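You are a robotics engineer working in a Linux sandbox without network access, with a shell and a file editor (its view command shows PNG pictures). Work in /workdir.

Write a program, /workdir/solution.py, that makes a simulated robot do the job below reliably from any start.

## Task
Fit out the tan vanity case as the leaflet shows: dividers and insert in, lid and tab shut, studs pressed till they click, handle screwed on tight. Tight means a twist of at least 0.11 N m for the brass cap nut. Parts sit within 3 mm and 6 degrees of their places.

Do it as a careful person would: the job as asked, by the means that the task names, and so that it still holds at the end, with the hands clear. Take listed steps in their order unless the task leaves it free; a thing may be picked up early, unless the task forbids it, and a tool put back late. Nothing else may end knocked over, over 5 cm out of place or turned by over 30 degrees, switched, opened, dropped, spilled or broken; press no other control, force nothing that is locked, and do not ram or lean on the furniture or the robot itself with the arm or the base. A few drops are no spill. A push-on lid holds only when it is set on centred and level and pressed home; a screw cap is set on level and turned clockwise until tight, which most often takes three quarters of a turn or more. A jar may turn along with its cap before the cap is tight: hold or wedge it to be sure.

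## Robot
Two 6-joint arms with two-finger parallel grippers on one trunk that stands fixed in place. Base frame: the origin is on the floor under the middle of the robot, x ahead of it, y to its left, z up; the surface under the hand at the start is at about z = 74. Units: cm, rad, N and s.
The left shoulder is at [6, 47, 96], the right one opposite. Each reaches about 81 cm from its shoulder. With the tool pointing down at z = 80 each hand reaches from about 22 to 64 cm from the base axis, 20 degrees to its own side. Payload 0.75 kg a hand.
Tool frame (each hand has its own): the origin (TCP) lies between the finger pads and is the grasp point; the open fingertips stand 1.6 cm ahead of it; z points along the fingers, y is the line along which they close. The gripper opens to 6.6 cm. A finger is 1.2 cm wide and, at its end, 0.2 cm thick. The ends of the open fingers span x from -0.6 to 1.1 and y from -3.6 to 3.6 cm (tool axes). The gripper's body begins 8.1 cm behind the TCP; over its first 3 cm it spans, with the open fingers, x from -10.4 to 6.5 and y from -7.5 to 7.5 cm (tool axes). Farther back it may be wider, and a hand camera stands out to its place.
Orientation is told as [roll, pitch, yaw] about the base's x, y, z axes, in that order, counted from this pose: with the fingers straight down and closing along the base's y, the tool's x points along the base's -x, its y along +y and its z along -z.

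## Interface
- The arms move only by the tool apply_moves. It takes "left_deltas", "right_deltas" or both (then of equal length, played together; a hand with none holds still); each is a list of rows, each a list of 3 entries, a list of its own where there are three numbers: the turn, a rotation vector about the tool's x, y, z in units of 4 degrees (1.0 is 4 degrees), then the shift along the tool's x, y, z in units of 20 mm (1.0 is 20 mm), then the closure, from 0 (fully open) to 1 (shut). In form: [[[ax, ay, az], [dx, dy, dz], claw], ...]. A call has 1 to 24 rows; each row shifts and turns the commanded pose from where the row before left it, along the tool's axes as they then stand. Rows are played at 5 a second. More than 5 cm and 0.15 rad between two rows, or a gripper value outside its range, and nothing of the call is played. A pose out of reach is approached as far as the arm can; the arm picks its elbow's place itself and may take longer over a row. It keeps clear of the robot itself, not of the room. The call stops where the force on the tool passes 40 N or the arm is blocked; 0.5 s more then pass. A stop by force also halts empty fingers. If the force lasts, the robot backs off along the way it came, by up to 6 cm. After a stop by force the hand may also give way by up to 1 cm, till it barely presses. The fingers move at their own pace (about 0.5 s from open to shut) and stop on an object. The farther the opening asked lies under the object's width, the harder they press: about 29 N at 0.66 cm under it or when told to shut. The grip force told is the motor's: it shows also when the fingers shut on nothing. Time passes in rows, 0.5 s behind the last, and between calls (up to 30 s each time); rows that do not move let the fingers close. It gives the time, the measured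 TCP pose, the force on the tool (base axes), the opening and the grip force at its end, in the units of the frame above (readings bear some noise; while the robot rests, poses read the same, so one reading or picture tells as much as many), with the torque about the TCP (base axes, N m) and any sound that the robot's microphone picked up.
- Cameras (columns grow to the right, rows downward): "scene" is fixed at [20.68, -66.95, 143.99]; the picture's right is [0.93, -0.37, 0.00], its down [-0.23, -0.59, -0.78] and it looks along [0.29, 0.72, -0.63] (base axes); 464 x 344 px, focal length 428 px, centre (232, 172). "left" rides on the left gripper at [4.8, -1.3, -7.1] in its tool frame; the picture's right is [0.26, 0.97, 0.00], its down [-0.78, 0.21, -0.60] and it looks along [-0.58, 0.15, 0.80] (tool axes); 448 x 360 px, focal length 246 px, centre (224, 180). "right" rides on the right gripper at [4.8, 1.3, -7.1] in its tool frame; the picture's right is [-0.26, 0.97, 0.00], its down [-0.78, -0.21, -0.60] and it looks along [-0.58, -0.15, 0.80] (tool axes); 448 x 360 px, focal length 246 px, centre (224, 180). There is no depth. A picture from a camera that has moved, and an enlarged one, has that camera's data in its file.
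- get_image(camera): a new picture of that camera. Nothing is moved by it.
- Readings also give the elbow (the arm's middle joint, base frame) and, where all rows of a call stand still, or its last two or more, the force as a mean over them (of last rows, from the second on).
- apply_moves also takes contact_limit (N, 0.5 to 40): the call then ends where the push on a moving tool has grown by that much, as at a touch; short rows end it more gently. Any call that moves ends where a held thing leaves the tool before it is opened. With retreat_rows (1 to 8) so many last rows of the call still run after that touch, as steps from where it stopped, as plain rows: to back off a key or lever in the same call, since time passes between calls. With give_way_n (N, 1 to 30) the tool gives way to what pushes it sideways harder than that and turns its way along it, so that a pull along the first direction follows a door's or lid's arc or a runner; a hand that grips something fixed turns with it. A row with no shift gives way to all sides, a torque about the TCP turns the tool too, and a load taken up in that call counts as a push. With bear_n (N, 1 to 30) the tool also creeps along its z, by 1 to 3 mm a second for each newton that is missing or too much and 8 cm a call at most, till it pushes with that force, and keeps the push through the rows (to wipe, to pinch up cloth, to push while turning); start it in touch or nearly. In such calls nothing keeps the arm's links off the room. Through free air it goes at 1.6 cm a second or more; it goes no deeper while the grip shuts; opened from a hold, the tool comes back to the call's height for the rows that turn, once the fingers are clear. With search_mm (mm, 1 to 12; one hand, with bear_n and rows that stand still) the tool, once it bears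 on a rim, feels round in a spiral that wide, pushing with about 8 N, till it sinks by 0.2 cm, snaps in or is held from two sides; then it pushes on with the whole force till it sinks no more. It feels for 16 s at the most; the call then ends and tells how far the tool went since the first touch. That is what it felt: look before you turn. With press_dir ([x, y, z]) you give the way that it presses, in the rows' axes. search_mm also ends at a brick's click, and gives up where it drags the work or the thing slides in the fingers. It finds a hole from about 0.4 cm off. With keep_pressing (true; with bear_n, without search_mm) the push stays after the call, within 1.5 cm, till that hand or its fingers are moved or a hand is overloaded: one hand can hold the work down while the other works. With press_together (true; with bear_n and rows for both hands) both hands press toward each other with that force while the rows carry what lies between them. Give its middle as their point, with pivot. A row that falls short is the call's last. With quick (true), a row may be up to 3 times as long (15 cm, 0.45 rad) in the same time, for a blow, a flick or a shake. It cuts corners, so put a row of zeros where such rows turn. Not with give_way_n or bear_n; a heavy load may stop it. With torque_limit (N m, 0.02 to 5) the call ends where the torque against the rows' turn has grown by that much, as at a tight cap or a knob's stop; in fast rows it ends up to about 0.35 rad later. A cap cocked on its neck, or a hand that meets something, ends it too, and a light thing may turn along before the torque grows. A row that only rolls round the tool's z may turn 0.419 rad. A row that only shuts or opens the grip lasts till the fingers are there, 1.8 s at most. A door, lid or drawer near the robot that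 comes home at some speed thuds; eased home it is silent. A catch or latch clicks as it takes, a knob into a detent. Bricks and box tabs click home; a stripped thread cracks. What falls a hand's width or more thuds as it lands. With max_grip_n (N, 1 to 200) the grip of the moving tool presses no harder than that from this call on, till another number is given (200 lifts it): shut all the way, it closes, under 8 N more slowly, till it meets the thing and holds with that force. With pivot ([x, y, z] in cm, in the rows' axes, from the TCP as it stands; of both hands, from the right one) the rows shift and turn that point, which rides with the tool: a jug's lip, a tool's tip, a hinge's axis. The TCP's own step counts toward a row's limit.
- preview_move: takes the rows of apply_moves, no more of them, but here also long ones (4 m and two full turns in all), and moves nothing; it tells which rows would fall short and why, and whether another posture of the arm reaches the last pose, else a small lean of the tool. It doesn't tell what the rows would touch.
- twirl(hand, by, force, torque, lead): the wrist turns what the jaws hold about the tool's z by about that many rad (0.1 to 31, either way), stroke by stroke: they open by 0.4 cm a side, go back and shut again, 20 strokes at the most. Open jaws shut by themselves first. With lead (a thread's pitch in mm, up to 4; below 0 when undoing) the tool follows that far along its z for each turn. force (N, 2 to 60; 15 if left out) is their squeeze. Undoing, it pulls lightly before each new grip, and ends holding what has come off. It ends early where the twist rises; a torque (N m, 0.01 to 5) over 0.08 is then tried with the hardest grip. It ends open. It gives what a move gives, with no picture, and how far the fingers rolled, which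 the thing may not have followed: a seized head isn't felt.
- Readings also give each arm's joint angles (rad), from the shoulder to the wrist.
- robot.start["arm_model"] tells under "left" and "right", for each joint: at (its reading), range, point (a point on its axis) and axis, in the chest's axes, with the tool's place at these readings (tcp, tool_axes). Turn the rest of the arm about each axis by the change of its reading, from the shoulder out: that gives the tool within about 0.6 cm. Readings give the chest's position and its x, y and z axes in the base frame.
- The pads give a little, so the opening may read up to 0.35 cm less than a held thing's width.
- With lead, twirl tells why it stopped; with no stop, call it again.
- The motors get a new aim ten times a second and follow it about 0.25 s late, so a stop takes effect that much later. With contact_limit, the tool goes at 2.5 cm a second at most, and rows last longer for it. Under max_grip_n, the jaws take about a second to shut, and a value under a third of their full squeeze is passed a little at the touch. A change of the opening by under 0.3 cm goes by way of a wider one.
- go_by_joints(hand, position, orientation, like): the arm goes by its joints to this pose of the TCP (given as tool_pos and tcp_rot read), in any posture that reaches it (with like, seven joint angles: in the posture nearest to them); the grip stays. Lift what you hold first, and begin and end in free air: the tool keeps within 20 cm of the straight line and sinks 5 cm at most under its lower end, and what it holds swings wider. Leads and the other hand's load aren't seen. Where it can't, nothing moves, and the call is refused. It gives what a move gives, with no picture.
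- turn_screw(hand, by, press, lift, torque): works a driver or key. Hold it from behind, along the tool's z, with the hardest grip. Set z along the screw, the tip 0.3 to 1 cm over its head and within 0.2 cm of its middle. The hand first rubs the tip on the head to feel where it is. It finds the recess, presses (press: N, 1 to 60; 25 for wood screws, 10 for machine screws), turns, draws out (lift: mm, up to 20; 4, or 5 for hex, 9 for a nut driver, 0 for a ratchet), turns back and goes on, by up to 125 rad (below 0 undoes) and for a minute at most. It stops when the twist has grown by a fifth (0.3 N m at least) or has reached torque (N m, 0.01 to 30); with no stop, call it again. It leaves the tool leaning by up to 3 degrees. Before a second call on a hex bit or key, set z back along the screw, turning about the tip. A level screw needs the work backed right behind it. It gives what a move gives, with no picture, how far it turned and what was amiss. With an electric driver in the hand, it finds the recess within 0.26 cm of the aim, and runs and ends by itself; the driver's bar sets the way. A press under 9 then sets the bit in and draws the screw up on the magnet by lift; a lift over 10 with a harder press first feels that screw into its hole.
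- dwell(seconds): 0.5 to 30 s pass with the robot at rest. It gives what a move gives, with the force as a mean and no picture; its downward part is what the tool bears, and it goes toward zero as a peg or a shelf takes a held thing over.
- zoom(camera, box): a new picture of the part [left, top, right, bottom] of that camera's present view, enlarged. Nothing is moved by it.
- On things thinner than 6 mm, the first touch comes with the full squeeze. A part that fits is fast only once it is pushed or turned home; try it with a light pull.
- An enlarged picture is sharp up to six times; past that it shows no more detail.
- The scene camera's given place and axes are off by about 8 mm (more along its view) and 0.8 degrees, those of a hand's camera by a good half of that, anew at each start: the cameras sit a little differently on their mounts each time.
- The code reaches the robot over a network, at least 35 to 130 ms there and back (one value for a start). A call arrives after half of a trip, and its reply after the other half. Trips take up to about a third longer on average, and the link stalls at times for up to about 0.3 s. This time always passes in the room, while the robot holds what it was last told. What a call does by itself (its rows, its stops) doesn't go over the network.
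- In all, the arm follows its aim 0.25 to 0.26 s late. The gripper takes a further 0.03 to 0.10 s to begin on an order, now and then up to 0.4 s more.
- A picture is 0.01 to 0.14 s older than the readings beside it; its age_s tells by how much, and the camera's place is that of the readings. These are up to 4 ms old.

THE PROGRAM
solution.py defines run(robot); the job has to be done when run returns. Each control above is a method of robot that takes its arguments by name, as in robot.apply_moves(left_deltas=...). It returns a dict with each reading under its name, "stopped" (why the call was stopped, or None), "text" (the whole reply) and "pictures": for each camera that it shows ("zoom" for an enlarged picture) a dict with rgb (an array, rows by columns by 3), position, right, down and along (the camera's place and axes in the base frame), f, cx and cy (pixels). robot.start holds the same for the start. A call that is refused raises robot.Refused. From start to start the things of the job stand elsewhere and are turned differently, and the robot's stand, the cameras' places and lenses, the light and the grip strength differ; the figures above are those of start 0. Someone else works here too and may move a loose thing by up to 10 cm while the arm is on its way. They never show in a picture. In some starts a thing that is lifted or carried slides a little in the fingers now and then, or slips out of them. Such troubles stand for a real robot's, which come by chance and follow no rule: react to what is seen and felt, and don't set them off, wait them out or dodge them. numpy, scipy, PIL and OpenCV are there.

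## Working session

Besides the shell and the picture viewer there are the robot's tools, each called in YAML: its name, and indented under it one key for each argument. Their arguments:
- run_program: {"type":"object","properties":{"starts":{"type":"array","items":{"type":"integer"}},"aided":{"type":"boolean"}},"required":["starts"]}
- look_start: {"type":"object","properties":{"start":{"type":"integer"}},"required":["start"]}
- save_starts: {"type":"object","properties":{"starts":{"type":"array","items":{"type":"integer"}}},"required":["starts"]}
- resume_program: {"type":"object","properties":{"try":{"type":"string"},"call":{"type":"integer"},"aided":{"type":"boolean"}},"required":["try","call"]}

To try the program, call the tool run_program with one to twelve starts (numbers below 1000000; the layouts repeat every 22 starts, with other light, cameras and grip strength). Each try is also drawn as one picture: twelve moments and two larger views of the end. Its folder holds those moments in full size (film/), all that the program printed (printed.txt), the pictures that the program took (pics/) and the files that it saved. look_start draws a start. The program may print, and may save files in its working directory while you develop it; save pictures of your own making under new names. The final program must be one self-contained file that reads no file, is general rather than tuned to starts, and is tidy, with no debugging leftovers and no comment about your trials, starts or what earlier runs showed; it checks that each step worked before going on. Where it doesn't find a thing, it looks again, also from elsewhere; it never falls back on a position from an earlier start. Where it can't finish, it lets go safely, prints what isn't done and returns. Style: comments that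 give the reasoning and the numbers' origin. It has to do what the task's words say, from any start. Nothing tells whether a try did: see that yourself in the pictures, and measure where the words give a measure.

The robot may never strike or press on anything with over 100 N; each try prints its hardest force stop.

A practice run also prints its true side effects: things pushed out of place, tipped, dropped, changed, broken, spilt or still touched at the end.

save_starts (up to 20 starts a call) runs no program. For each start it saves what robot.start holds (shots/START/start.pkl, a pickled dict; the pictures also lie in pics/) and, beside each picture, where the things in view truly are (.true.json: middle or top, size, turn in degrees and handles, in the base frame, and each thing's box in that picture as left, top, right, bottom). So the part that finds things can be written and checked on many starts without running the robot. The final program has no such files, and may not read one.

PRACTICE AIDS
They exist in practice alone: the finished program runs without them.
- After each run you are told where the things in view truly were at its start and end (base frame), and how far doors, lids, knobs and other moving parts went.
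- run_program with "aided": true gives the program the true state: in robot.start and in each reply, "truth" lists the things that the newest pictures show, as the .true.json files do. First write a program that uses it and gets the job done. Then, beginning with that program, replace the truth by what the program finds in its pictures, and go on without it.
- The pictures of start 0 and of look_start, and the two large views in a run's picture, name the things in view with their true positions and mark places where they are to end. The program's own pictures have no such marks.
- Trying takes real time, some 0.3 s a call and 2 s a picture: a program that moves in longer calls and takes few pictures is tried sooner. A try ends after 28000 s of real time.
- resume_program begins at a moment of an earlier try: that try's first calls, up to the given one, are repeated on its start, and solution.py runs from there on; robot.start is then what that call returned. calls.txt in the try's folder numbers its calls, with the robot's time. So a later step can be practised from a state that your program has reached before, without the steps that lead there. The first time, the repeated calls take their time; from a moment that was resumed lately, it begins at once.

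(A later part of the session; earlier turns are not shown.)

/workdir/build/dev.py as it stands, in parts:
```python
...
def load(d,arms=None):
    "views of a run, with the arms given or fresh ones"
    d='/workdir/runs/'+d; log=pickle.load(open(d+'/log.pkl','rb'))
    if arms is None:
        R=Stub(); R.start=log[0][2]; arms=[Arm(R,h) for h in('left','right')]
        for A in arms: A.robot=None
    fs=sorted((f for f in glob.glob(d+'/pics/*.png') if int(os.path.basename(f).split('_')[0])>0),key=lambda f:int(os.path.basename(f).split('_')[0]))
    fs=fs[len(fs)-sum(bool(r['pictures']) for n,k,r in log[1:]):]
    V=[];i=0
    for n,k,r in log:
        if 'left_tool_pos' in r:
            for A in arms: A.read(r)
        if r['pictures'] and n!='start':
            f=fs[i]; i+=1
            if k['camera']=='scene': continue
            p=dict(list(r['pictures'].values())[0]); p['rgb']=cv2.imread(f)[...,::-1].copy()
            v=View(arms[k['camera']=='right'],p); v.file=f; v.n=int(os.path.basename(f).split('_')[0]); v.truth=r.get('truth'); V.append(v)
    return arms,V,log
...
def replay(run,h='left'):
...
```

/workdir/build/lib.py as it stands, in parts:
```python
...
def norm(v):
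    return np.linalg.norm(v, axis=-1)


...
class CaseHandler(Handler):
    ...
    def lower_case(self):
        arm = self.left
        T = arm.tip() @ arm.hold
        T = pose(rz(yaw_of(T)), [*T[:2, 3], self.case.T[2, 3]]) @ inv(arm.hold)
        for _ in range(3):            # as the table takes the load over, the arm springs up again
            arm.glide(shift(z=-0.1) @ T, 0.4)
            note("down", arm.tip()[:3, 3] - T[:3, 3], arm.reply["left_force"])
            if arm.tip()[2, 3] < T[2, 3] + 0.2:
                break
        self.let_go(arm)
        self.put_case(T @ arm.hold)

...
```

```bash
cd /workdir; tools/o 029_start5 160 360
```

```text
#160 286s worked [0.95 -1.16 -0.06 -0.35 -0.47 -0.13] [-7.0, 5.3, 13.5]
#161 286s hold [0.36 0.29] [-0 -0.04 0.01 0.03 -0.01 -0.03] Sh[47.95 23.91 77.64] y89.2 t1 (true [47.6 23.6 77.7] y89.0 t1)
#169 301s case 0.60 [0.66 -2.93 -0.22 -0.08 0.09 -1.08] Ca[47.92 23.73 77.91] y178.3 t0 (true [47.6 23.5 77.9] y178.0 t0)
#169 301s sits [0.28 0.29 0.24] [-0.44 -0.21 0.25] 0.13 Sh[47.94 23.67 76.73] y88.9 t0 (true [47.6 23.4 76.7] y89.0 t0)
#169 301s ===== 4 the insert cpu 53
#173 310s confirm 0.69 In[30.92 9.41 75.3] y-100.5 t0 (true [30.6 9.2 75.3] y-100.0 t0)
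#173 310s fetch 0.00 0.00
#175 314s hover 0.71 [0.53 0.17 -0.15 -0.14 0.14 0.21] In[30.97 9.43 75.28] y-100.3 t0 (true [30.6 9.2 75.3] y-100.0 t0)
#178 318s settle 1 [-0.22 -0 -0 -1.12 -0.27 0.22]
#179 319s grip 1.32
#183 330s hold [0.39 0.32] [-0.3 -0.27 0.25 0.58 0.12 0.23] In[47.92 23.62 84.97] y-2.5 t1 (true [47.5 23.4 85.1] y-3.0 t1)
#184 332s settle 0 [-0 0.1 0.09 0 -0.24 0.6]
#185 337s worked [11.51 -14.35 26.13 -2.99 -2.8 0.24] [5.9, -3.7, 27.6]
#186 337s hold [0.39 0.35] [0.1 0.03 0.02 0.23 0.61 0.59] In[49.06 22.41 84.45] y-2.0 t4 (true [48.6 22.1 84.6] y-2.0 t4)
#187 338s !! stopped in row 5 (left hand): the force on the tool passed its limit at 43 N
the insert: the left arm was stopped: stopped in row 5 (left hand): the force on the tool passed its limit at 43 N
#189 340s hold [0.42 0.36] [-0.1 -0.04 -0.27 0.3 -0.18 -0] In[47.97 23.81 85.1] y-1.6 t0 (true [47.6 23.6 85.2] y-2.0 t1)
#194 346s settle 4 [0.48 -0.4 0.62 0.53 0.07 0.17]
#195 351s worked [5.36 1.32 11.08 -0.59 -0.79 0.55] [0.7, 2.1, 16.8]
#196 351s hold [0.44 0.37] [-0.22 -0.12 -0.21 -0.1 0.22 -0.04] In[48.43 23.87 82.96] y-1.2 t1 (true [48 23.7 83.1] y0.0 t2)
#197 353s worked [6.08 -5.9 14.9 -1.22 -1.65 0.24] [-4.2, 5.0, 28.1]
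#198 356s !! stopped in row 9 (left hand): the force on the tool passed its limit at 40 N
the insert: the left arm was stopped: stopped in row 9 (left hand): the force on the tool passed its limit at 40 N
#200 358s hold [0.36 0.33] [-0.47 0.26 -0.01 -0.49 -0.41 0.34] In[47.95 23.89 84.92] y-1.9 t1 (true [47.6 23.7 85.3] y-1.0 t5)
#203 362s settle 2 [-0.16 0.09 0.66 0.45 0.41 0.04]
#204 366s worked [5.29 1.22 9.22 -0.62 -0.63 0.8] [-0.1, 2.8, 15.5]
#205 366s hold [0.41 0.34] [-0.04 0.62 -0.85 -1.39 -0.2 0.29] In[48.52 23.87 82.83] y-1.2 t2 (true [48.1 23.7 83.2] y0.0 t5)
#206 369s worked [11.51 -3.16 25.34 -1.65 -2.86 0.03] [-14.6, 10.8, 31.0]
#207 371s !! stopped in row 7 (left hand): the force on the tool passed its limit at 40 N
the insert: the left arm was stopped: stopped in row 7 (left hand): the force on the tool passed its limit at 40 N
#207 371s FAILED the insert
#210 381s hold [0.51 0.54] [0.68 0.32 -2.08 -0.76 6.41 -0.28] In[30.01 10.18 77.98] y-90.1 t7 (true [29.8 10 78.2] y-89.0 t9)
#213 385s settle 2 [-0.08 -0.17 -0.16 -0.77 -0.29 -0.03]
#219 397s ===== 5 the lid cpu 55
#224 407s case 0.51 [5.45 -5.61 -0.24 0.09 0.14 -0.88] Ca[48.47 23.15 77.88] y177.4 t0 (true [48.1 22.9 77.9] y177.0 t0)
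#228 414s swung [0.1 0.74 0.73 0.11 0.09 0.09 0.09 0.05]
#228 414s swung [0.21 0.25 0.66 0.66 0.24 0.21 0.2 0.15]
#228 414s angles 101.95 34.71
#228 414s way 1 0.01
#231 421s settle 1 [0.29 -0.15 -2.5 -0.37 0.06 0.02]
#234 433s lid 3.00 [0.3 0.05 0.36]
#241 443s read case [0.17 0.55] ?[48.62 23.39 74.02] y177.2 t0
#241 443s swung [0.56 0.02 0.03 0.03 0.04 0.03 0.03 0.08]
#241 443s swung [0.1 0.16 0.23 0.23 0.25 0.68 0.7 0.69]
#241 443s angles -0.04 87.06
#241 443s ===== 6 the tab cpu 57
#241 443s way 6 0.72
#243 450s settle 0 [1.17 0.02 0.74 -0.09 -0.15 -0.12]
#244 451s tab [-0.12 -6.84 5.57]
#245 452s !! click
#245 452s tab [0.04 -6.57 5.6]
#250 461s read case [0.15 0.56] ?[48.59 23.38 74.06] y177.2 t0
#250 461s swung [0.62 0.02 0.03 0.02 0.03 0.05 0.06 0.11]
#250 461s swung [0.42 0.25 0.22 0.06 0.11 0.12 0.12 0.12]
#250 461s angles -0.01 -0.57
#250 461s ===== 7 stud 1 cpu 58
#254 470s confirm 0.65 S[26.71 -3.55 74.92] y115.0 t0 (true [26.4 -3.8 74.8] y-98.0 t0)
#254 470s fetch 0.00 0.00
#256 473s hover 0.51 [-0.16 0.13 0.11 0 -0.03 -0] S[26.7 -3.54 74.93] y115.0 t0 (true [26.4 -3.8 74.8] y-98.0 t0)
#259 477s settle 1 [0.19 -0.42 0.21 -0.8 -0.38 0.14]
#260 478s grip 1.25
#264 484s hold [0.61 0.54] [0.02 -0.1 0.04 -0.02 -0 0] S[57.3 27.66 85.55] y27.1 t0 (true [56.9 27.4 85.6] y-36.0 t1)
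#264 484s case 0.64 [0.1 -0.24 -0.09 -0.02 -0 0.16] Ca[48.6 23.36 77.96] y177.3 t0 (true [48.2 23.2 77.9] y177.0 t0)
#266 487s dip 1 0.50 [0.03 -0.27 0 0.12 -0.37 -0.08]
#267 489s peck -0.53 [-1.67 0.21 -5.31 0.63 0.66 -0.06] [-4.7, 1.6, 0.9]
#268 490s !! snap
#268 490s press 5 -0.09 [-2.8, 1.4, 17.6]
#276 501s case 0.59 [-1.02 0.13 -0.03 -0.03 0.17 0.23] Ca[48.51 23.38 77.95] y177.5 t0 (true [48.1 23.2 77.9] y177.0 t0)
#276 501s sits [0.52 0.52] [0.12 0.13 -0.11] 0.12 S[56.17 27.17 83.49] y27.4 t0 (true [55.8 26.9 83.5] y-36.0 t0)
#276 501s ===== 8 stud 2 cpu 59
#280 509s confirm 0.67 S[42.82 5.67 74.91] y11.0 t1 (true [42.5 5.5 74.8] y170.0 t0)
#280 509s fetch 0.27 10.00
#282 514s hover 0.57 [-0.11 0.33 0.06 -0.08 0.06 -0] S[42.81 5.71 74.92] y11.0 t1 (true [42.5 5.5 74.8] y170.0 t0)
#287 520s settle 3 [0.64 0.45 0.25 -0.12 -0.63 -0.07]
#288 521s grip 1.25
#292 525s hold [0.64 0.59] [-0.31 -0.15 -0.54 -0.04 -0.13 -0.01] S[54.73 18.28 85.54] y-152.5 t1 (true [54.4 18 85.6] y156.0 t2)
#292 525s case 0.63 [-0.71 0.55 -0.17 0.01 0.01 0.07] Ca[48.43 23.43 77.94] y177.6 t0 (true [48.1 23.2 77.9] y177.0 t0)
#296 530s dip 3 0.31 [0.16 0.08 0 -0.22 -0.3 0.26]
#297 532s peck -0.39 [-0.01 -0.35 -3.92 -0.03 0.12 0.21] [-1.0, 0.4, 1.6]
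#298 533s !! snap
#298 533s press 5 -0.07 [6.5, -3.4, 16.0]
#306 546s case 0.68 [-0.61 0.32 0.16 0.03 0.01 -0.17] Ca[48.37 23.46 77.95] y177.4 t0 (true [48 23.2 77.9] y177.0 t0)
#306 546s sits [0.49 0.5] [0.21 -0.03 0.01] 0.34 S[55.66 19.02 83.5] y-152.7 t0 (true [55.3 18.8 83.5] y157.0 t0)
#306 546s ===== 9 stud 3 cpu 60
#310 553s confirm 0.67 S[40.16 -0.09 74.91] y20.8 t0 (true [39.9 -0.3 74.8] y6.0 t0)
#310 553s fetch 0.27 10.00
#312 557s hover 0.57 [0.24 0.15 0.04 -0.01 0.08 -0] S[40.18 -0.08 74.91] y20.8 t0 (true [39.9 -0.3 74.8] y6.0 t0)
#317 562s settle 3 [-0 0.1 -0.63 -0.31 -0.59 -0.08]
#318 563s grip 1.25
#322 570s hold [0.56 0.5] [0.19 -0.18 -0.02 -0.03 -0.05 -0.01] S[40.38 26.71 85.59] y-122.4 t1 (true [40 26.5 85.6] y73.0 t0)
#322 570s case 0.55 [-0.07 -0.14 -0.09 -0.13 -0.16 0.08] Ca[48.35 23.46 77.94] y177.5 t0 (true [48 23.2 77.9] y177.0 t0)
#329 578s dip 6 0.61 [-0.05 -0.34 0 -0.71 -0.24 -0.2]
#330 580s peck -0.32 [-0.65 0.28 -3.18 -0.01 0.78 -0.13] [-0.2, 1.9, 1.8]
#331 581s press 5 0.09 [4.9, -1.4, 17.3]
#332 582s press 9 0.05 [0.9, 1.0, 36.4]
#333 584s !! stopped in row 3 (left hand): the force on the tool passed its limit at 48 N
stud 3: the left arm was stopped: stopped in row 3 (left hand): the force on the tool passed its limit at 48 N
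#336 585s hold [0.6 0.55] [0.11 -0.07 -0.11 -0.03 -0 -0.01] S[40.42 26.97 85.31] y-122.5 t1 (true [40 26.7 85.2] y73.0 t0)
#336 585s case 0.48 [-0.57 0.42 -0.03 -0.12 -0.15 0.18] Ca[48.29 23.5 77.94] y177.7 t0 (true [47.9 23.2 77.9] y178.0 t0)
#341 591s dip 4 0.54 [0.24 -0.12 0 0.16 -0.38 -0.14]
#342 592s peck -0.46 [-0.8 0.59 -4.57 0.92 0.68 0.02] [-2.4, 1.5, 3.3]
#343 594s press 5 0.11 [1.3, 1.0, 24.1]
#344 596s !! stopped in row 4 (left hand): the force on the tool passed its limit at 43 N
stud 3: the left arm was stopped: stopped in row 4 (left hand): the force on the tool passed its limit at 43 N
#347 597s hold [0.55 0.5] [0.07 -0.01 -0.15 0 0 -0] S[40.39 26.92 85.34] y-122.4 t0 (true [40 26.7 85.2] y73.0 t0)
#347 597s case 0.50 [-0.43 -0.37 -0.03 -0.14 -0.14 0.15] Ca[48.25 23.46 77.94] y177.9 t0 (true [47.9 23.2 77.9] y178.0 t0)
#353 604s dip 5 0.55 [-0.04 -0.48 0 -0.4 -0.4 -0.19]
#354 605s peck -0.44 [-0.71 1 -4.38 0.52 0.75 -0.29] [-4.6, 2.7, 4.9]
#355 607s press 5 0.12 [0.2, -0.3, 23.5]
#356 608s !! stopped in row 4 (left hand): the force on the tool passed its limit at 43 N
stud 3: the left arm was stopped: stopped in row 4 (left hand): the force on the tool passed its limit at 43 N
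#356 608s FAILED stud 3
#358 612s hold [0.59 0.51] [0.07 -0.06 -0.1 0.01 -0 0] S[41.88 11.99 77.17] y-119.9 t1 (true [41.5 11.7 77.1] y75.0 t1)
#360 614s settle 1 [-0.42 0.16 -0.95 -0.69 -0.47 -0.36]
```

```bash
cd /workdir; cat tools/lg.py; python tools/lg.py 029_start5 178 190;  python tools/lg.py 029_start5 326 334
```

```text
import sys,pickle,numpy as np
np.set_printoptions(precision=2,suppress=True,linewidth=200)
d,a,b=sys.argv[1],int(sys.argv[2]),int(sys.argv[3]); n0=int(sys.argv[4]) if len(sys.argv)>4 else 0
log=pickle.load(open('/workdir/runs/%s/log.pkl'%d,'rb'))
for i in range(a-n0,min(b+1-n0,len(log))):
    n,k,r=log[i]; h='right' if 'right_deltas' in k else 'left'
    if n!='apply_moves': print(i+n0,n); continue
    print(i+n0,h[0],len(k[h+'_deltas']),'p',np.array(r[h+'_tool_pos']),'q',np.delete(r[h+'_joint angles'],2),'F',np.array(r[h+'_force']),'M',np.array(r[h+'_torque']),r[h+'_opening'],r.get('heard') or '', 'STOP' if r['stopped'] else '')
178 l 2 p [29.13 10.05 76.97] q [ 0.98  0.59  1.73  0.09  0.81 -2.34] F [ 2.3 -4.5 -1.3] M [ 0.15  0.03 -0.05] 3.14  
179 l 1 p [29.13 10.13 76.98] q [ 0.98  0.59  1.73  0.08  0.82 -2.34] F [-0.3 -0.1 -0.3] M [-0.26 -0.09  0.06] 1.32  
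180 l 4 p [29.13 10.08 78.9 ] q [ 0.98  0.55  1.73  0.08  0.86 -2.34] F [ 0.7 -0.9 -5.2] M [-0.11 -0.06  0.03] 1.32  
181 l 19 p [34.09 18.52 99.69] q [ 0.76  0.16  1.58  0.07  1.41 -1.74] F [-3.7  3.1 -2.5] M [-0.04 -0.05 -0.04] 1.32  
182 l 19 p [47.39 22.02 86.62] q [ 0.52  0.56  1.4   0.07  1.2  -1.09] F [-6.2  3.1  2.6] M [-0.14  0.01 -0.1 ] 1.32  
183 get_image
184 l 7 p [47.46 22.15 86.52] q [ 0.47  0.56  1.43  0.19  1.18 -1.17] F [ 5.9 -3.  -2.3] M [-0.02 -0.15  0.03] 1.32  
185 l 20 p [48.5  20.93 86.15] q [ 0.52  0.57  1.41  0.09  1.1  -1.07] F [ 5.9 -3.7 27.6] M [-1.06  0.95 -0.11] 1.32  
186 get_image
187 l 15 p [48.59 20.96 86.18] q [ 0.52  0.56  1.42  0.08  1.09 -1.07] F [-1.2  0.7  3.6] M [-0.32 -0.01 -0.06] 1.32  STOP
188 l 3 p [47.45 22.2  86.74] q [ 0.51  0.55  1.43  0.07  1.16 -1.07] F [ 5.  -3.2 -2.4] M [-0.11 -0.04  0.06] 1.32  
189 get_image
190 l 7 p [47.23 21.73 86.3 ] q [ 0.48  0.56  1.43  0.19  1.17 -1.17] F [-2.6 -0.3  1.9] M [-0.04 -0.2  -0.07] 1.32  
326 l 2 p [40.35 27.42 85.88] q [ 0.58  0.32  1.85 -0.14  0.99 -1.43] F [ 2.2 -0.4 -1.4] M [-0.01 -0.07 -0.01] 1.25  
327 l 2 p [40.31 27.49 85.89] q [ 0.58  0.32  1.85 -0.14  0.99 -1.43] F [ 4.8 -3.4 -3.2] M [-0.04  0.    0.  ] 1.25  
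328 l 2 p [40.19 27.56 85.91] q [ 0.58  0.32  1.85 -0.14  1.   -1.44] F [ 3.8 -3.3 -2.5] M [ 0.08  0.06 -0.04] 1.22  
329 l 2 p [40.25 27.46 85.91] q [ 0.58  0.32  1.85 -0.14  1.   -1.44] F [ 4.7 -3.3 -1.5] M [ 0.12  0.14 -0.01] 1.22  
330 l 5 p [40.07 27.6  85.  ] q [ 0.58  0.34  1.85 -0.14  0.99 -1.44] F [-0.2  1.9  1.8] M [ 0.01 -0.04  0.02] 1.22  
331 l 4 p [40.05 27.65 84.81] q [ 0.57  0.34  1.86 -0.14  0.99 -1.43] F [ 4.9 -1.4 17.3] M [ 0.13 -0.02 -0.11] 1.25  
332 l 4 p [40.08 27.67 84.79] q [ 0.57  0.34  1.86 -0.13  0.98 -1.44] F [ 0.9  1.  36.4] M [ 0.17 -0.23 -0.24] 1.25  
333 l 4 p [40.06 27.62 84.83] q [ 0.57  0.34  1.86 -0.13  0.98 -1.43] F [-1.9  1.7  2.9] M [-0.11 -0.08 -0.02] 1.25  STOP
334 l 3 p [39.48 26.65 86.49] q [ 0.6   0.3   1.85 -0.13  1.03 -1.42] F [ 0.8 -0.7 -4.4] M [-0.15 -0.15  0.  ] 1.25  
```

```bash
cd /workdir; tools/o 029_start10 165 232; tools/o 029_start10 296 365
```

```text
#166 285s settle 4 [0.96 -0.05 0.74 -0.42 -0.69 0.05]
#167 286s grip 0.31
#171 295s hold [0.52 0.45] [0.16 0.01 0.02 0.01 -0.23 -0.13] Sh[46.18 22.21 85.96] y-100.7 t0 (true [46 22.9 85.9] y80.0 t0)
#171 295s case 0.67 [-0.44 -0.69 0.2 0.01 -0.02 -0.01] Ca[46.21 22.05 77.97] y-11.2 t0 (true [46 22.8 77.9] y-10.0 t0)
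#173 298s settle 1 [0.59 0.44 0.07 -0.05 -0.13 -0.34]
#174 302s worked [1.8 2.4 3.84 -0 -0.36 0.26] [1.9, 0.0, 6.3]
#175 302s hold [0.46 0.39] [0.05 0.01 0.01 0 0.05 -0.03] Sh[46.36 22.33 83.09] y-100.9 t0 (true [46.2 22.9 83.1] y80.0 t0)
#176 304s worked [4.1 5.6 4.94 0.45 -0.22 0.92] [-2.7, 4.1, 14.5]
#177 305s worked [5.33 2.48 3.64 -0.21 -0.83 -0.11] [-6.2, 8.1, 18.4]
#180 308s settle 2 [-0.13 -3.18 4.31 -0.75 -1.97 -0.42]
#181 310s worked [4.14 -4.04 19.34 -0.75 -1.57 1.59] [-10.8, 7.7, 28.2]
#182 312s !! stopped in row 7 (left hand): the force on the tool passed its limit at 40 N
the short divider: the left arm was stopped: stopped in row 7 (left hand): the force on the tool passed its limit at 40 N
#184 313s hold [0.46 0.37] [0.17 0.01 0.05 -0.08 0.23 0.01] Sh[46.21 22.18 86.09] y-100.8 t1 (true [46 22.8 86.1] y80.0 t2)
#184 313s case 0.68 [-0.91 -6.12 -0.07 0.01 -0.03 2.59] Ca[46.12 21.44 77.96] y-8.6 t0 (true [45.9 22.1 77.9] y-8.0 t0)
#186 316s settle 1 [0.61 -0.01 -0.27 -0.05 0.3 -0.16]
#187 320s worked [1.36 -0.93 7.7 -0.61 -0.7 0.09] [-2.7, 2.1, 8.6]
#188 320s hold [0.41 0.44] [3.49 0.03 1.48 -0.16 6.24 0.43] Sh[46.2 21.25 83.38] y-99.0 t7 (true [46 21.9 83.4] y82.0 t7)
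#189 323s worked [5.03 0.54 8.22 -0.55 -0.62 -0.18] [-8.1, 7.7, 16.6]
#190 325s worked [5.15 0.36 7.28 -0.24 -0.91 0.39] [-8.3, 8.4, 22.2]
#191 325s hold [0.18 0.45] [10.99 0.39 0.9 -0.76 21.84 0.07] Sh[46.55 21.22 82.06] y-98.7 t22 (true [46.3 21.8 82.2] y82.0 t22)
the short divider: the short divider caught on the way in
#194 330s hold [0.42 0.41] [0.03 -0.04 -0.15 0.12 0.17 -0.38] Sh[46.13 21.64 85.83] y-98.5 t1 (true [46 22.2 85.9] y83.0 t1)
#194 330s case 0.68 [0.96 -1.1 -0.32 0.02 -0.11 0.46] Ca[46.21 21.33 77.93] y-8.2 t0 (true [46 22 77.9] y-7.0 t0)
#196 333s settle 1 [0.24 -0.07 0.69 0.48 0.18 -0.08]
#197 337s worked [3.55 -1.83 10.29 -0.53 -0.73 -0.22] [-0.4, 0.2, 10.6]
#198 337s hold [0.5 0.41] [0.07 0.2 -0.05 -0.09 0.24 0.48] Sh[46.52 21.17 83.71] y-98.8 t1 (true [46.3 21.7 83.8] y82.0 t3)
#199 339s worked [4.48 3.35 9.95 -0.04 -0.57 -0.25] [-2.8, 1.7, 22.3]
#200 340s worked [6.14 1.92 7.63 -0.25 -0.96 0.13] [-9.6, 9.5, 25.6]
#201 340s hold [0.18 0.26] [8.78 0.04 -6.85 -0.47 18.57 -0.4] Sh[46.69 21.18 82.53] y-98.1 t19 (true [46.5 21.8 82.2] y82.0 t21)
the short divider: the short divider caught on the way in
#202 343s FAILED the short divider
#205 352s hold [0.41 0.35] [0.02 -0.28 -0.25 0.09 0.21 -0.68] Sh[51.89 45.98 78.76] y-149.6 t1 (true [51.4 46.7 78.3] y31.0 t4)
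#209 356s settle 2 [3.47 1.49 6.75 -7.36 -0.6 -0.06]
#215 373s ===== 4 the insert cpu 52
#219 380s confirm 0.61 In[28.63 16.2 75.15] y99.1 t0 (true [28.5 16.5 75.3] y-80.0 t0)
#219 380s fetch 0.00 0.00
#221 383s hover 0.25 [5.72 2.15 0.08 0.2 0.24 -1.35] In[29.2 16.41 75.16] y97.8 t0 (true [28.5 21 75.3] y-82.0 t0)
#227 390s settle 4 [0.32 0.2 -0.07 -1.12 -0.85 -0.05]
#228 391s grip 0.00
the insert: the fingers shut to 0.00 cm, not on the insert
#299 529s settle 2 [-0.11 -0.45 1.28 0.29 0.14 -0.25]
#301 535s !! stopped in row 17 (left hand): the held thing left the tool; the commanded pose is now the measured one thud
the lid: the left arm was stopped: stopped in row 17 (left hand): the held thing left the tool; the commanded pose is now the measured one
#306 542s read case [0.16 0.57] ?[47.21 21.84 74.09] y-10.9 t0
#306 542s swung [0.56 0.04 0.05 0.05 0.04 0.04 0.06 0.08]
#306 542s swung [0.38 0.56 0.54 0.35 0.1 0.14 0.12 0.12]
#306 542s angles -0.14 21.84
#306 542s ===== 6 the tab cpu 59
#306 542s way 1 2.37
#309 549s settle 1 [1.42 0.31 -0.39 -0.23 -0.22 0.13]
#310 550s tab [0.03 -6.79 5.82]
#311 551s tab [0.04 -6.7 5.88]
#312 552s !! click
#312 552s tab [0.03 -6.53 5.85]
#317 562s read case [0.11 0.6] ?[47.09 21.77 74.07] y-11.0 t0
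#317 562s swung [0.68 0.05 0.06 0.06 0.05 0.04 0.05 0.05]
#317 562s swung [0.67 0.37 0.33 0.07 0.14 0.12 0.12 0.12]
#317 562s angles 0.05 -0.64
#317 562s ===== 7 stud 1 cpu 59
#321 570s confirm 0.72 S[32.31 31.96 74.31] y-120.0 t1 (true [32 32.5 74.3] y-130.0 t0)
#321 570s fetch 0.01 0.00
#324 577s hover 0.56 [-0.42 0.52 0.1 0.04 -0.01 -0] S[32.27 32.02 74.32] y-120.0 t1 (true [32 32.5 74.3] y-130.0 t0)
#331 585s settle 4 [2.92 -0.91 8.03 -5.93 -12.58 0.1]
#332 586s grip 1.35
#336 590s hold [0.28 0.39] [-0.33 0.09 -8.99 -0.07 -5.75 -0.02] S[38.52 20.45 86.23] y109.0 t6 (true [38.3 21 86.2] y-103.0 t48)
#336 590s case 0.68 [-1.04 0.68 -0.46 0.18 -0.09 -0.24] Ca[46.98 21.83 77.92] y-11.3 t0 (true [46.9 22.5 77.9] y-10.0 t0)
#344 600s dip 6 0.70 [2.06 -0.52 6.11 -4.64 -7.15 0.39]
#345 601s peck 0.57 [0.79 -0.3 5.82 -4.08 -6.34 0.1] [-0.5, 1.6, 1.4]
#349 604s hold [0.44 0.47] [0.14 -0.37 -4.33 -0.11 -13.2 -0.01] S[38.56 20.28 85.81] y109.1 t13 (true [38.3 21 85.4] y-105.0 t48)
#349 604s case 0.70 [-0.12 -0.15 -0.07 0.03 -0.01 0.22] Ca[46.98 21.82 77.92] y-11.0 t0 (true [46.9 22.5 77.9] y-10.0 t0)
#357 615s dip 6 0.70 [1.84 1.81 6.28 -1.95 -13.41 0.8]
#358 617s peck 0.84 [1.85 0.99 8.4 -1.72 -12.94 0.78] [0.9, -0.4, 2.7]
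#362 622s hold [0.47 0.44] [0.12 -0.1 0.04 -0.05 0.03 -0.03] S[38.54 20.13 85.11] y109.0 t0 (true [38.3 20.7 84.7] y-112.0 t51)
#362 622s case 0.67 [0.03 -0.19 -0.04 0.01 -0 0.02] Ca[46.98 21.8 77.91] y-11.0 t0 (true [46.9 22.5 77.9] y-10.0 t0)
```

```bash
cd /workdir/build; python - <<'E'
from dev import *
for run,calls in (('029_start5',[266,267,268,296,297,298,329,330,331,332,342,343]),('029_start3',range(379,385)),('029_start6',[298,299,300,301,302,503,504,505,506])):
    A,o=replay(run)
    for i in calls:
        if i not in o: continue
        aim,q,r=o[i]; tp=np.array(r['left_tool_pos'])
        s=min([t for t in r['truth'] if 'stud' in t['name']],key=lambda t:norm(tp-t['centre']))
        print(run[-6:],i,'aim-q',(aim-q)*1e3,'F',r['left_force'],'tcp z',tp[2],'stud',s['centre'],s.get('tilt'),r.get('heard') or '')
E
```

```text
start5 266 aim-q [  2.9  -11.19   0.83  -5.07   0.31   2.02] F [8.7, -3.0, -0.8] tcp z 86.19 stud [56.0, 26.8, 84.6] 0 
start5 267 aim-q [ 1.84 10.58 -0.48 -3.3  -0.01  0.2 ] F [-4.7, 1.6, 0.9] tcp z 85.16 stud [55.8, 26.9, 83.6] 1 
start5 268 aim-q [ 3.3  39.83 19.54 -5.38  3.25  1.98] F [-2.8, 1.4, 17.6] tcp z 85.01 stud [55.8, 26.9, 83.5] 0 snap
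start5 296 aim-q [  0.52 -10.51  -3.51   0.31  -2.03  -2.57] F [-3.1, 2.4, -2.8] tcp z 85.87 stud [55.5, 18.7, 84.4] 2 
start5 297 aim-q [-0.07 12.17 -3.41 -0.7   2.8  -2.34] F [-1.0, 0.4, 1.6] tcp z 85.19 stud [55.4, 18.7, 83.7] 2 
start5 298 aim-q [ 2.91 39.65 22.38 10.49 11.71  2.41] F [6.5, -3.4, 16.0] tcp z 84.92 stud [55.3, 18.8, 83.5] 0 snap
start5 329 aim-q [ 0.66 -7.69 -1.92  0.19  1.39  2.53] F [4.7, -3.3, -1.5] tcp z 85.91 stud [40.8, 27.5, 84.7] 1 
start5 330 aim-q [ 0.96 14.07 -2.23  0.42  3.17  1.82] F [-0.2, 1.9, 1.8] tcp z 85.0 stud [40.6, 27.7, 83.7] 1 
start5 331 aim-q [ 3.75 29.43 13.93 12.33  3.11 -1.72] F [4.9, -1.4, 17.3] tcp z 84.81 stud [40.6, 27.7, 83.6] 1 
start5 332 aim-q [ 4.53 51.63 28.59 22.1  -3.2   2.6 ] F [0.9, 1.0, 36.4] tcp z 84.79 stud [40.6, 27.7, 83.5] 1 
start5 342 aim-q [ 1.05 10.66 -0.74 -1.96  5.44  5.33] F [-2.4, 1.5, 3.3] tcp z 84.83 stud [40.5, 27.7, 83.6] 1 
start5 343 aim-q [ 2.5  30.42 17.87 15.97 -3.5  -1.54] F [1.3, 1.0, 24.1] tcp z 84.8 stud [40.5, 27.7, 83.6] 1 
start3 379 aim-q [  5.53  -9.44 -11.01 -13.99   6.23   1.14] F [7.1, -0.6, -1.1] tcp z 85.81 stud [59.0, 41.1, 84.9] 2 
start3 380 aim-q [  6.09  -9.68  -9.75 -15.19   6.74   0.53] F [5.7, -0.7, -2.0] tcp z 85.83 stud [58.8, 41.1, 84.9] 3 
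start3 381 aim-q [  5.83  15.33  -8.9  -14.52   0.92   5.84] F [-6.2, 1.5, 6.6] tcp z 84.93 stud [58.6, 41.2, 84.0] 3 
start3 382 aim-q [  7.43  39.93  16.7  -13.67   9.19  11.97] F [8.0, -1.6, 23.8] tcp z 84.79 stud [58.6, 41.2, 84.0] 2 
start3 383 aim-q [  7.05  65.56  34.21 -11.28   3.8    7.22] F [4.9, -0.4, 36.2] tcp z 84.73 stud [58.5, 41.2, 84.0] 2 
start3 384 aim-q [ 0.  0.  0. -0.  0.  0.] F [1.9, 0.5, 5.6] tcp z 84.86 stud [58.6, 41.2, 84.0] 3 
start6 298 aim-q [ -23.96  -12.18  223.58   58.97 -138.59  -18.23] F [-7.4, 5.5, 33.0] tcp z 84.9 stud [49.7, 13.5, 84.1] 3 
start6 299 aim-q [ -22.26  -14.17  222.84   58.46 -131.15  -12.61] F [-8.2, 7.2, 28.0] tcp z 84.91 stud [49.7, 13.5, 84.1] 3 
start6 300 aim-q [ -22.63  -14.55  223.36   62.96 -125.77  -11.77] F [-7.8, 6.1, 27.5] tcp z 84.92 stud [49.7, 13.5, 84.1] 3 
start6 301 aim-q [ -21.55  -14.93  225.13   64.06 -121.59   -9.33] F [-4.3, 3.2, 27.6] tcp z 84.93 stud [49.7, 13.5, 84.1] 3 
start6 302 aim-q [ 0. -0.  0.  0.  0.  0.] F [-2.6, 1.8, 3.0] tcp z 84.99 stud [49.7, 13.5, 84.1] 3 
start6 503 aim-q [  0.62  14.69  -5.32 -13.29   2.09  12.74] F [-4.0, 0.8, 3.4] tcp z 85.3 stud [37.7, 21.4, 84.0] 2 
start6 504 aim-q [ -3.67  24.88  15.36 -34.26  -1.23  10.82] F [4.8, -2.2, 15.4] tcp z 84.94 stud [37.7, 21.5, 83.6] 2 
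start6 505 aim-q [ -6.54  51.46  30.68 -55.72 -11.87  -2.21] F [1.4, 0.4, 38.3] tcp z 84.9 stud [37.6, 21.5, 83.6] 2 
start6 506 aim-q [ 0. -0.  0.  0.  0.  0.] F [-2.8, 0.5, 3.3] tcp z 84.98 stud [37.7, 21.5, 83.6] 2 
```

```bash
cd /workdir; tools/o 029_start6 280 330; python tools/lg.py 029_start6 289 296;  python tools/lg.py 029_start10 322 331
```

```text
#281 486s hover 0.57 [0.29 0.25 0.23 -0.01 0.03 -0] S[23.36 -2.93 75.01] y-62.4 t0 (true [23.4 -3.1 74.8] y-24.0 t0)
#288 494s settle 4 [-3.74 1.19 -7.43 3.56 1.47 -0.19]
#289 495s grip 1.29
#293 500s hold [0.67 0.6] [-0.17 -0.18 -0.43 -0.1 -0.02 0.01] S[49.68 11.46 87.02] y172.7 t3 (true [49.8 11 87] y1.0 t2)
#293 500s case 0.53 [0.64 1.64 -0.09 0.05 0 -0.01] Ca[45.48 21.49 77.93] y145.9 t0 (true [45.7 21 77.9] y146.0 t0)
#301 510s dip 6 0.20 [1.3 0.58 -2.54 -0.35 0.23 -0.1]
#302 512s !! stopped in row 5 (left hand): the force on the tool passed its limit at 40 N
stud 2: the left arm was stopped: stopped in row 5 (left hand): the force on the tool passed its limit at 40 N
#305 513s hold [0.63 0.58] [0.06 -0.11 -0.25 -0.09 -0.1 0.01] S[48.25 13.73 86.22] y176.3 t1 (true [48.4 13.2 86.2] y5.0 t4)
#305 513s case 0.38 [2.18 -2.55 0 0.05 0.06 0.36] Ca[45.7 21.24 77.93] y146.3 t0 (true [46.4 20.5 77.9] y146.0 t0)
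#313 522s dip 6 0.41 [0.4 0.3 0.18 -0.48 -0.03 -0.11]
#314 524s peck 0.03 [0.86 -0.12 0.33 -0.25 0.15 -0.15] [-8.2, 6.8, 6.2]
#318 527s hold [0.64 0.57] [0.08 -0.06 -0.2 -0.08 -0.07 0.01] S[48.53 13.64 85.96] y176.5 t1 (true [48.7 13.2 85.9] y5.0 t3)
#318 527s case 0.27 [-0.82 0.5 0.02 0.02 0.02 -0.01] Ca[45.61 21.29 77.93] y146.3 t0 (true [46.4 20.5 77.9] y146.0 t0)
#323 539s case 0.55 [4.12 -3.53 0.34 -0.06 0.15 0.29] Ca[46.12 20.89 77.96] y146.6 t0 (true [46.4 20.5 77.9] y146.0 t0)
#326 542s hold [0.48 0.4] [0.06 -0.04 -0.14 -0.05 0 0] S[50.69 14.41 85.51] y56.7 t0 (true [50.8 14 85.5] y-115.0 t2)
#326 542s case 0.48 [0.81 -0.39 -0.18 -0.08 0.1 -0.04] Ca[46.2 20.86 77.94] y146.5 t0 (true [46.4 20.5 77.9] y146.0 t0)
#329 546s dip 2 0.49 [0.01 -0.32 0 0.24 -0.25 -0.03]
#330 548s peck 0.03 [0.22 -0.46 0.36 0.38 -0.05 -0.04] [-4.8, 3.9, 6.5]
289 l 1 p [22.38 -3.18 75.96] q [ 1.24  0.9   1.15  0.04  1.14 -2.48] F [-4.1  9.   4.1] M [-0.18 -0.07 -0.06] 1.29  
290 l 4 p [22.38 -2.8  76.83] q [ 1.24  0.89  1.15  0.04  1.18 -2.47] F [ 0.  -0.6 -5.6] M [-0.18  0.    0.05] 1.29  
291 l 18 p [48.96 10.91 87.9 ] q [ 0.7   0.87  0.79  0.01  1.5  -2.57] F [-2.5  1.8  1.9] M [0.18 0.08 0.04] 1.29  
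292 get_image
293 zoom
294 l 7 p [48.14 14.05 85.65] q [ 0.65  0.77  1.06  0.05  1.34 -2.62] F [ 1.  -0.9  1.2] M [ 0.09  0.1  -0.01] 1.29  
295 l 2 p [48.61 13.74 84.93] q [ 0.64  0.78  1.06  0.06  1.3  -2.62] F [-10.8   8.4  27.1] M [ 0.36 -0.02  0.05] 1.29  
296 l 2 p [48.94 13.5  84.9 ] q [ 0.64  0.79  1.05  0.06  1.3  -2.62] F [-10.5   6.8  29.9] M [0.4  0.   0.15] 1.29  
322 l 14 p [30.56 33.57 80.15] q [0.35 0.15 2.41 0.39 0.58 0.19] F [-4.   2.1  2.1] M [-0.01 -0.12  0.01] 5.7  
323 l 13 p [32.31 32.87 79.25] q [ 0.51  0.24  2.29 -0.03  0.62  2.03] F [-3.2  2.4  0.4] M [-0.1  -0.14 -0.01] 5.7  
324 zoom
325 l 1 p [32.33 32.86 79.26] q [ 0.51  0.24  2.29 -0.03  0.62  2.03] F [-3.2  1.5  1.4] M [-0.08 -0.08  0.03] 3.2  
326 l 4 p [31.93 32.81 76.4 ] q [ 0.51  0.33  2.3  -0.04  0.53  2.04] F [1.4 0.3 2.2] M [0.11 0.18 0.04] 3.2  
327 l 2 p [31.81 32.82 76.13] q [ 0.51  0.31  2.35 -0.04  0.44  2.03] F [ 2.9 -2.5 -3.9] M [0.11 0.15 0.  ] 3.2  
328 l 2 p [32.16 32.57 76.23] q [ 0.51  0.3   2.37 -0.04  0.38  2.04] F [ 4.7 -2.4 -2.1] M [ 0.16  0.16 -0.05] 3.2  
329 l 2 p [31.86 32.56 76.13] q [ 0.52  0.29  2.41 -0.03  0.31  2.03] F [ 2.5 -1.4 -3.7] M [ 0.02 -0.03 -0.06] 3.2  
330 l 2 p [31.89 32.43 76.26] q [ 0.52  0.27  2.44 -0.04  0.24  2.05] F [ 3.7 -1.4 -2.6] M [0.09 0.14 0.06] 3.2  
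331 l 2 p [31.73 32.49 76.36] q [ 0.52  0.26  2.48 -0.07  0.17  2.07] F [ 1.9 -1.3 -3.7] M [ 0.03 -0.03 -0.02] 3.2  
```

```bash
cd /workdir; tools/o 029_start6 675 901 | grep -v -e confirm -e fetch -e ' case ' | cut -c1-150
```

```text
#682 972s sits [0.65 0.65] [-0.57 0.05 0.06] 0.54 C[40.83 24.7 83.64] y-124.8 t1 (true [41.1 24.4 83.6] y124.0 t0)
#682 972s ===== 13 the handle cpu 67
#688 981s hover 0.77 [-0.04 -0.43 0.38 0.01 -0 0.08] Ha[29.66 38.67 75.66] y152.7 t0 (true [30 38.5 75.5] y152.0 t0)
#692 985s settle 2 [0.43 -0.36 0.1 -0.96 -2.1 -0.41]
#693 986s grip 1.50
#696 992s hold [0.84 0.76] [-0.49 -0.43 -0.41 0.21 0.35 -0.3] Ha[45.68 21.29 88.26] y145.7 t1 (true [46 20.9 88.1] y145.0 t1)
#702 999s dip 5 0.58 [0.37 0.09 0 -0.2 -0.09 0.09]
#703 1000s peck -0.72 [-1.04 0.24 -7.18 0.44 1.27 0.18] [-3.0, 1.1, 0.9]
#704 1001s worked [-0.05 -0.16 0.92 -0.16 0.26 -0.1] [7.8, -5.4, -1.8]
#711 1011s sits [0.58 0.58] [-0.91 -0.46 0.27] 0.37 Ha[45.77 21.22 85.46] y144.9 t0 (true [46 20.8 85.4] y145.0 t0)
#711 1011s ===== 14 cap nut 1 cpu 67
#715 1020s there [np.float64(0.43)] N[31.35 7.78 75.16] y-98.8 t0 (true [31.4 7.6 75] y-169.0 t0)
#717 1026s hover 0.36 [-0.34 -0.5 0.18 0.1 -0.02 -0] N[31.31 7.72 75.18] y-98.8 t0 (true [31.4 7.6 75] y-169.0 t0)
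#722 1032s settle 3 [-0.52 -0.61 -0.32 -0.64 -0.47 0.17]
#723 1033s grip 1.63
#727 1038s hold [0.45 0.39] [-0.04 -0.12 -0.17 0.05 -0.45 -0] N[51.19 16.76 88] y-64.8 t1 (true [51.4 16.3 87.9] y-135.0 t1)
#731 1043s dip 3 0.37 [-0.28 -0.25 0 0.01 0.23 -0.02]
#732 1044s peck -0.30 [-0.28 0.43 -3 0.4 0.79 0.05] [-7.5, 4.9, 8.8]
#733 1046s stroke 2.19 1.63 [0.06, 0.1, 0.02] [-6.29 -0.12 11.16]
#740 1056s settle 3 [0.07 0.28 1.1 0.61 0.9 0.1]
#742 1060s stroke 7.68 1.63 [0.02, -0.14, 0.05] [-6.27 -0.09 11.29]
#746 1066s settle 1 [0.23 -0.22 -0.66 0.43 0.81 0.46]
#748 1071s stroke 13.17 1.56 [0.04, -0.14, 0.02] [-6.21 -0.22 10.97]
#753 1078s settle 2 [0.33 -0.14 -0.69 0.41 0.78 0.1]
#755 1082s stroke 18.66 1.63 [0.09, -0.08, 0.01] [-6.26 -0.24 10.94]
#761 1091s settle 3 [0.06 0.04 0.78 0.57 0.85 -0]
#763 1095s stroke 24.14 1.63 [0.0, 0.02, 0.04] [-6.18 -0.19 11.18]
#768 1103s settle 2 [-0.5 0.1 -1.24 0.31 1.01 0.15]
#770 1107s stroke 29.63 1.63 [0.12, 0.06, 0.03] [-6.19 -0.14 10.98]
#775 1114s settle 2 [0.28 0.45 -0.44 0.34 0.9 0.21]
#777 1123s stroke 35.11 1.63 [0.01, -0.01, 0.0] [-6.32 -0.14 11.16]
#783 1132s settle 3 [0.69 -0.43 0.27 0.13 0.7 -0.23]
#785 1136s !! stopped in row 13 (left hand): the torque grew by the amount asked; the commanded pose is now the measured one 
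#785 1136s stroke 37.90 1.63 [0.11, 0.12, -0.08] [-5.52 -0.02 11.12]
#789 1139s settle 1 [-0.14 -0.64 0.21 -0 0.68 -0.04]
#803 1152s settle 2 [0.31 -0.47 0.47 0.44 1.17 -0.22]
#812 1161s twists [0.18 0.2 0.27 0.35 0.63 0.64 0.69 0.18 0.24 0.32 0.41 0.5 0.49 0.5]
#820 1173s sits [0.39 0.42 0.09] [0.12 0.24 -0.61] 0.55 N[49.93 18.24 85.29] y-69.1 t1 (true [50.1 17.8 85.3] y166.0 t0)
#820 1173s ===== 15 cap nut 2 cpu 71
#824 1180s there [np.float64(0.46)] N[39.05 -1.62 76.09] y86.2 t0 (true [39.1 -1.9 76] y139.0 t0)
#827 1194s hover 0.39 [0.65 0.18 0.18 -0.01 -0.07 -0.01] N[39.11 -1.6 76.11] y86.2 t0 (true [39.1 -1.9 76] y139.0 t0)
#831 1199s settle 2 [-0.11 0.3 -1.32 0.01 -0.12 -0.08]
#832 1200s grip 1.67
#836 1206s hold [0.36 0.3] [0.38 -0.19 0 -0.04 -0.22 -0] N[41.05 26.62 88.01] y51.3 t1 (true [41.2 26.3 87.9] y105.0 t1)
#841 1212s dip 4 0.37 [0.24 -0.09 0 0.31 -0.23 0.02]
#842 1213s peck -0.30 [-0.09 -0.55 -2.97 0.54 0.4 0.11] [1.3, 0.9, 3.0]
#843 1216s stroke 4.19 1.60 [0.04, -0.06, 0.02] [5.83 -0.13 11.04]
#850 1225s settle 3 [0.63 -0.93 0.92 -0.22 -0.38 -0.06]
#852 1232s stroke 9.66 1.67 [0.0, 0.18, -0.02] [5.76 -0.28 11.1]
#857 1239s settle 2 [-0.27 0.72 0.66 -0.26 -0.46 0.15]
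#859 1244s stroke 15.16 1.63 [0.1, 0.13, -0.03] [5.87 -0.16 11.14]
#865 1252s settle 3 [0.06 0.4 1.15 -0.36 -1.27 -0.15]
#867 1259s stroke 20.65 1.67 [-0.15, -0.11, 0.08] [5.89 -0.18 11.18]
#873 1267s settle 3 [-0.44 -0.44 0.58 -0.95 -2 0.05]
#875 1272s stroke 26.14 1.63 [0.1, 0.11, -0.05] [5.93 -0.22 11.12]
#879 1278s settle 1 [-0.51 -0.48 0.45 -1.22 -2.48 0.19]
#881 1284s stroke 31.63 1.63 [0.12, 0.17, 0.0] [5.77 -0.19 11.22]
#884 1290s settle 0 [-0.39 -0.36 0.38 -1.68 -2.65 0.03]
#886 1297s stroke 37.10 1.63 [0.06, 0.11, -0.01] [5.82 -0.05 11.21]
#892 1306s settle 3 [0.32 -0.65 0.88 -2.01 -3.59 0.05]
#894 1311s !! stopped in row 9 (left hand): the held thing left the tool; the commanded pose is now the measured one 
#894 1311s stroke 38.94 0.00 [0.02, -0.05, -0.01] [6.3 0.39 11.12]
#900 1316s settle 3 [0.81 -0.16 0.85 -2.28 -3.93 0.02]
cap nut 2: the fingers missed the cap nut
```

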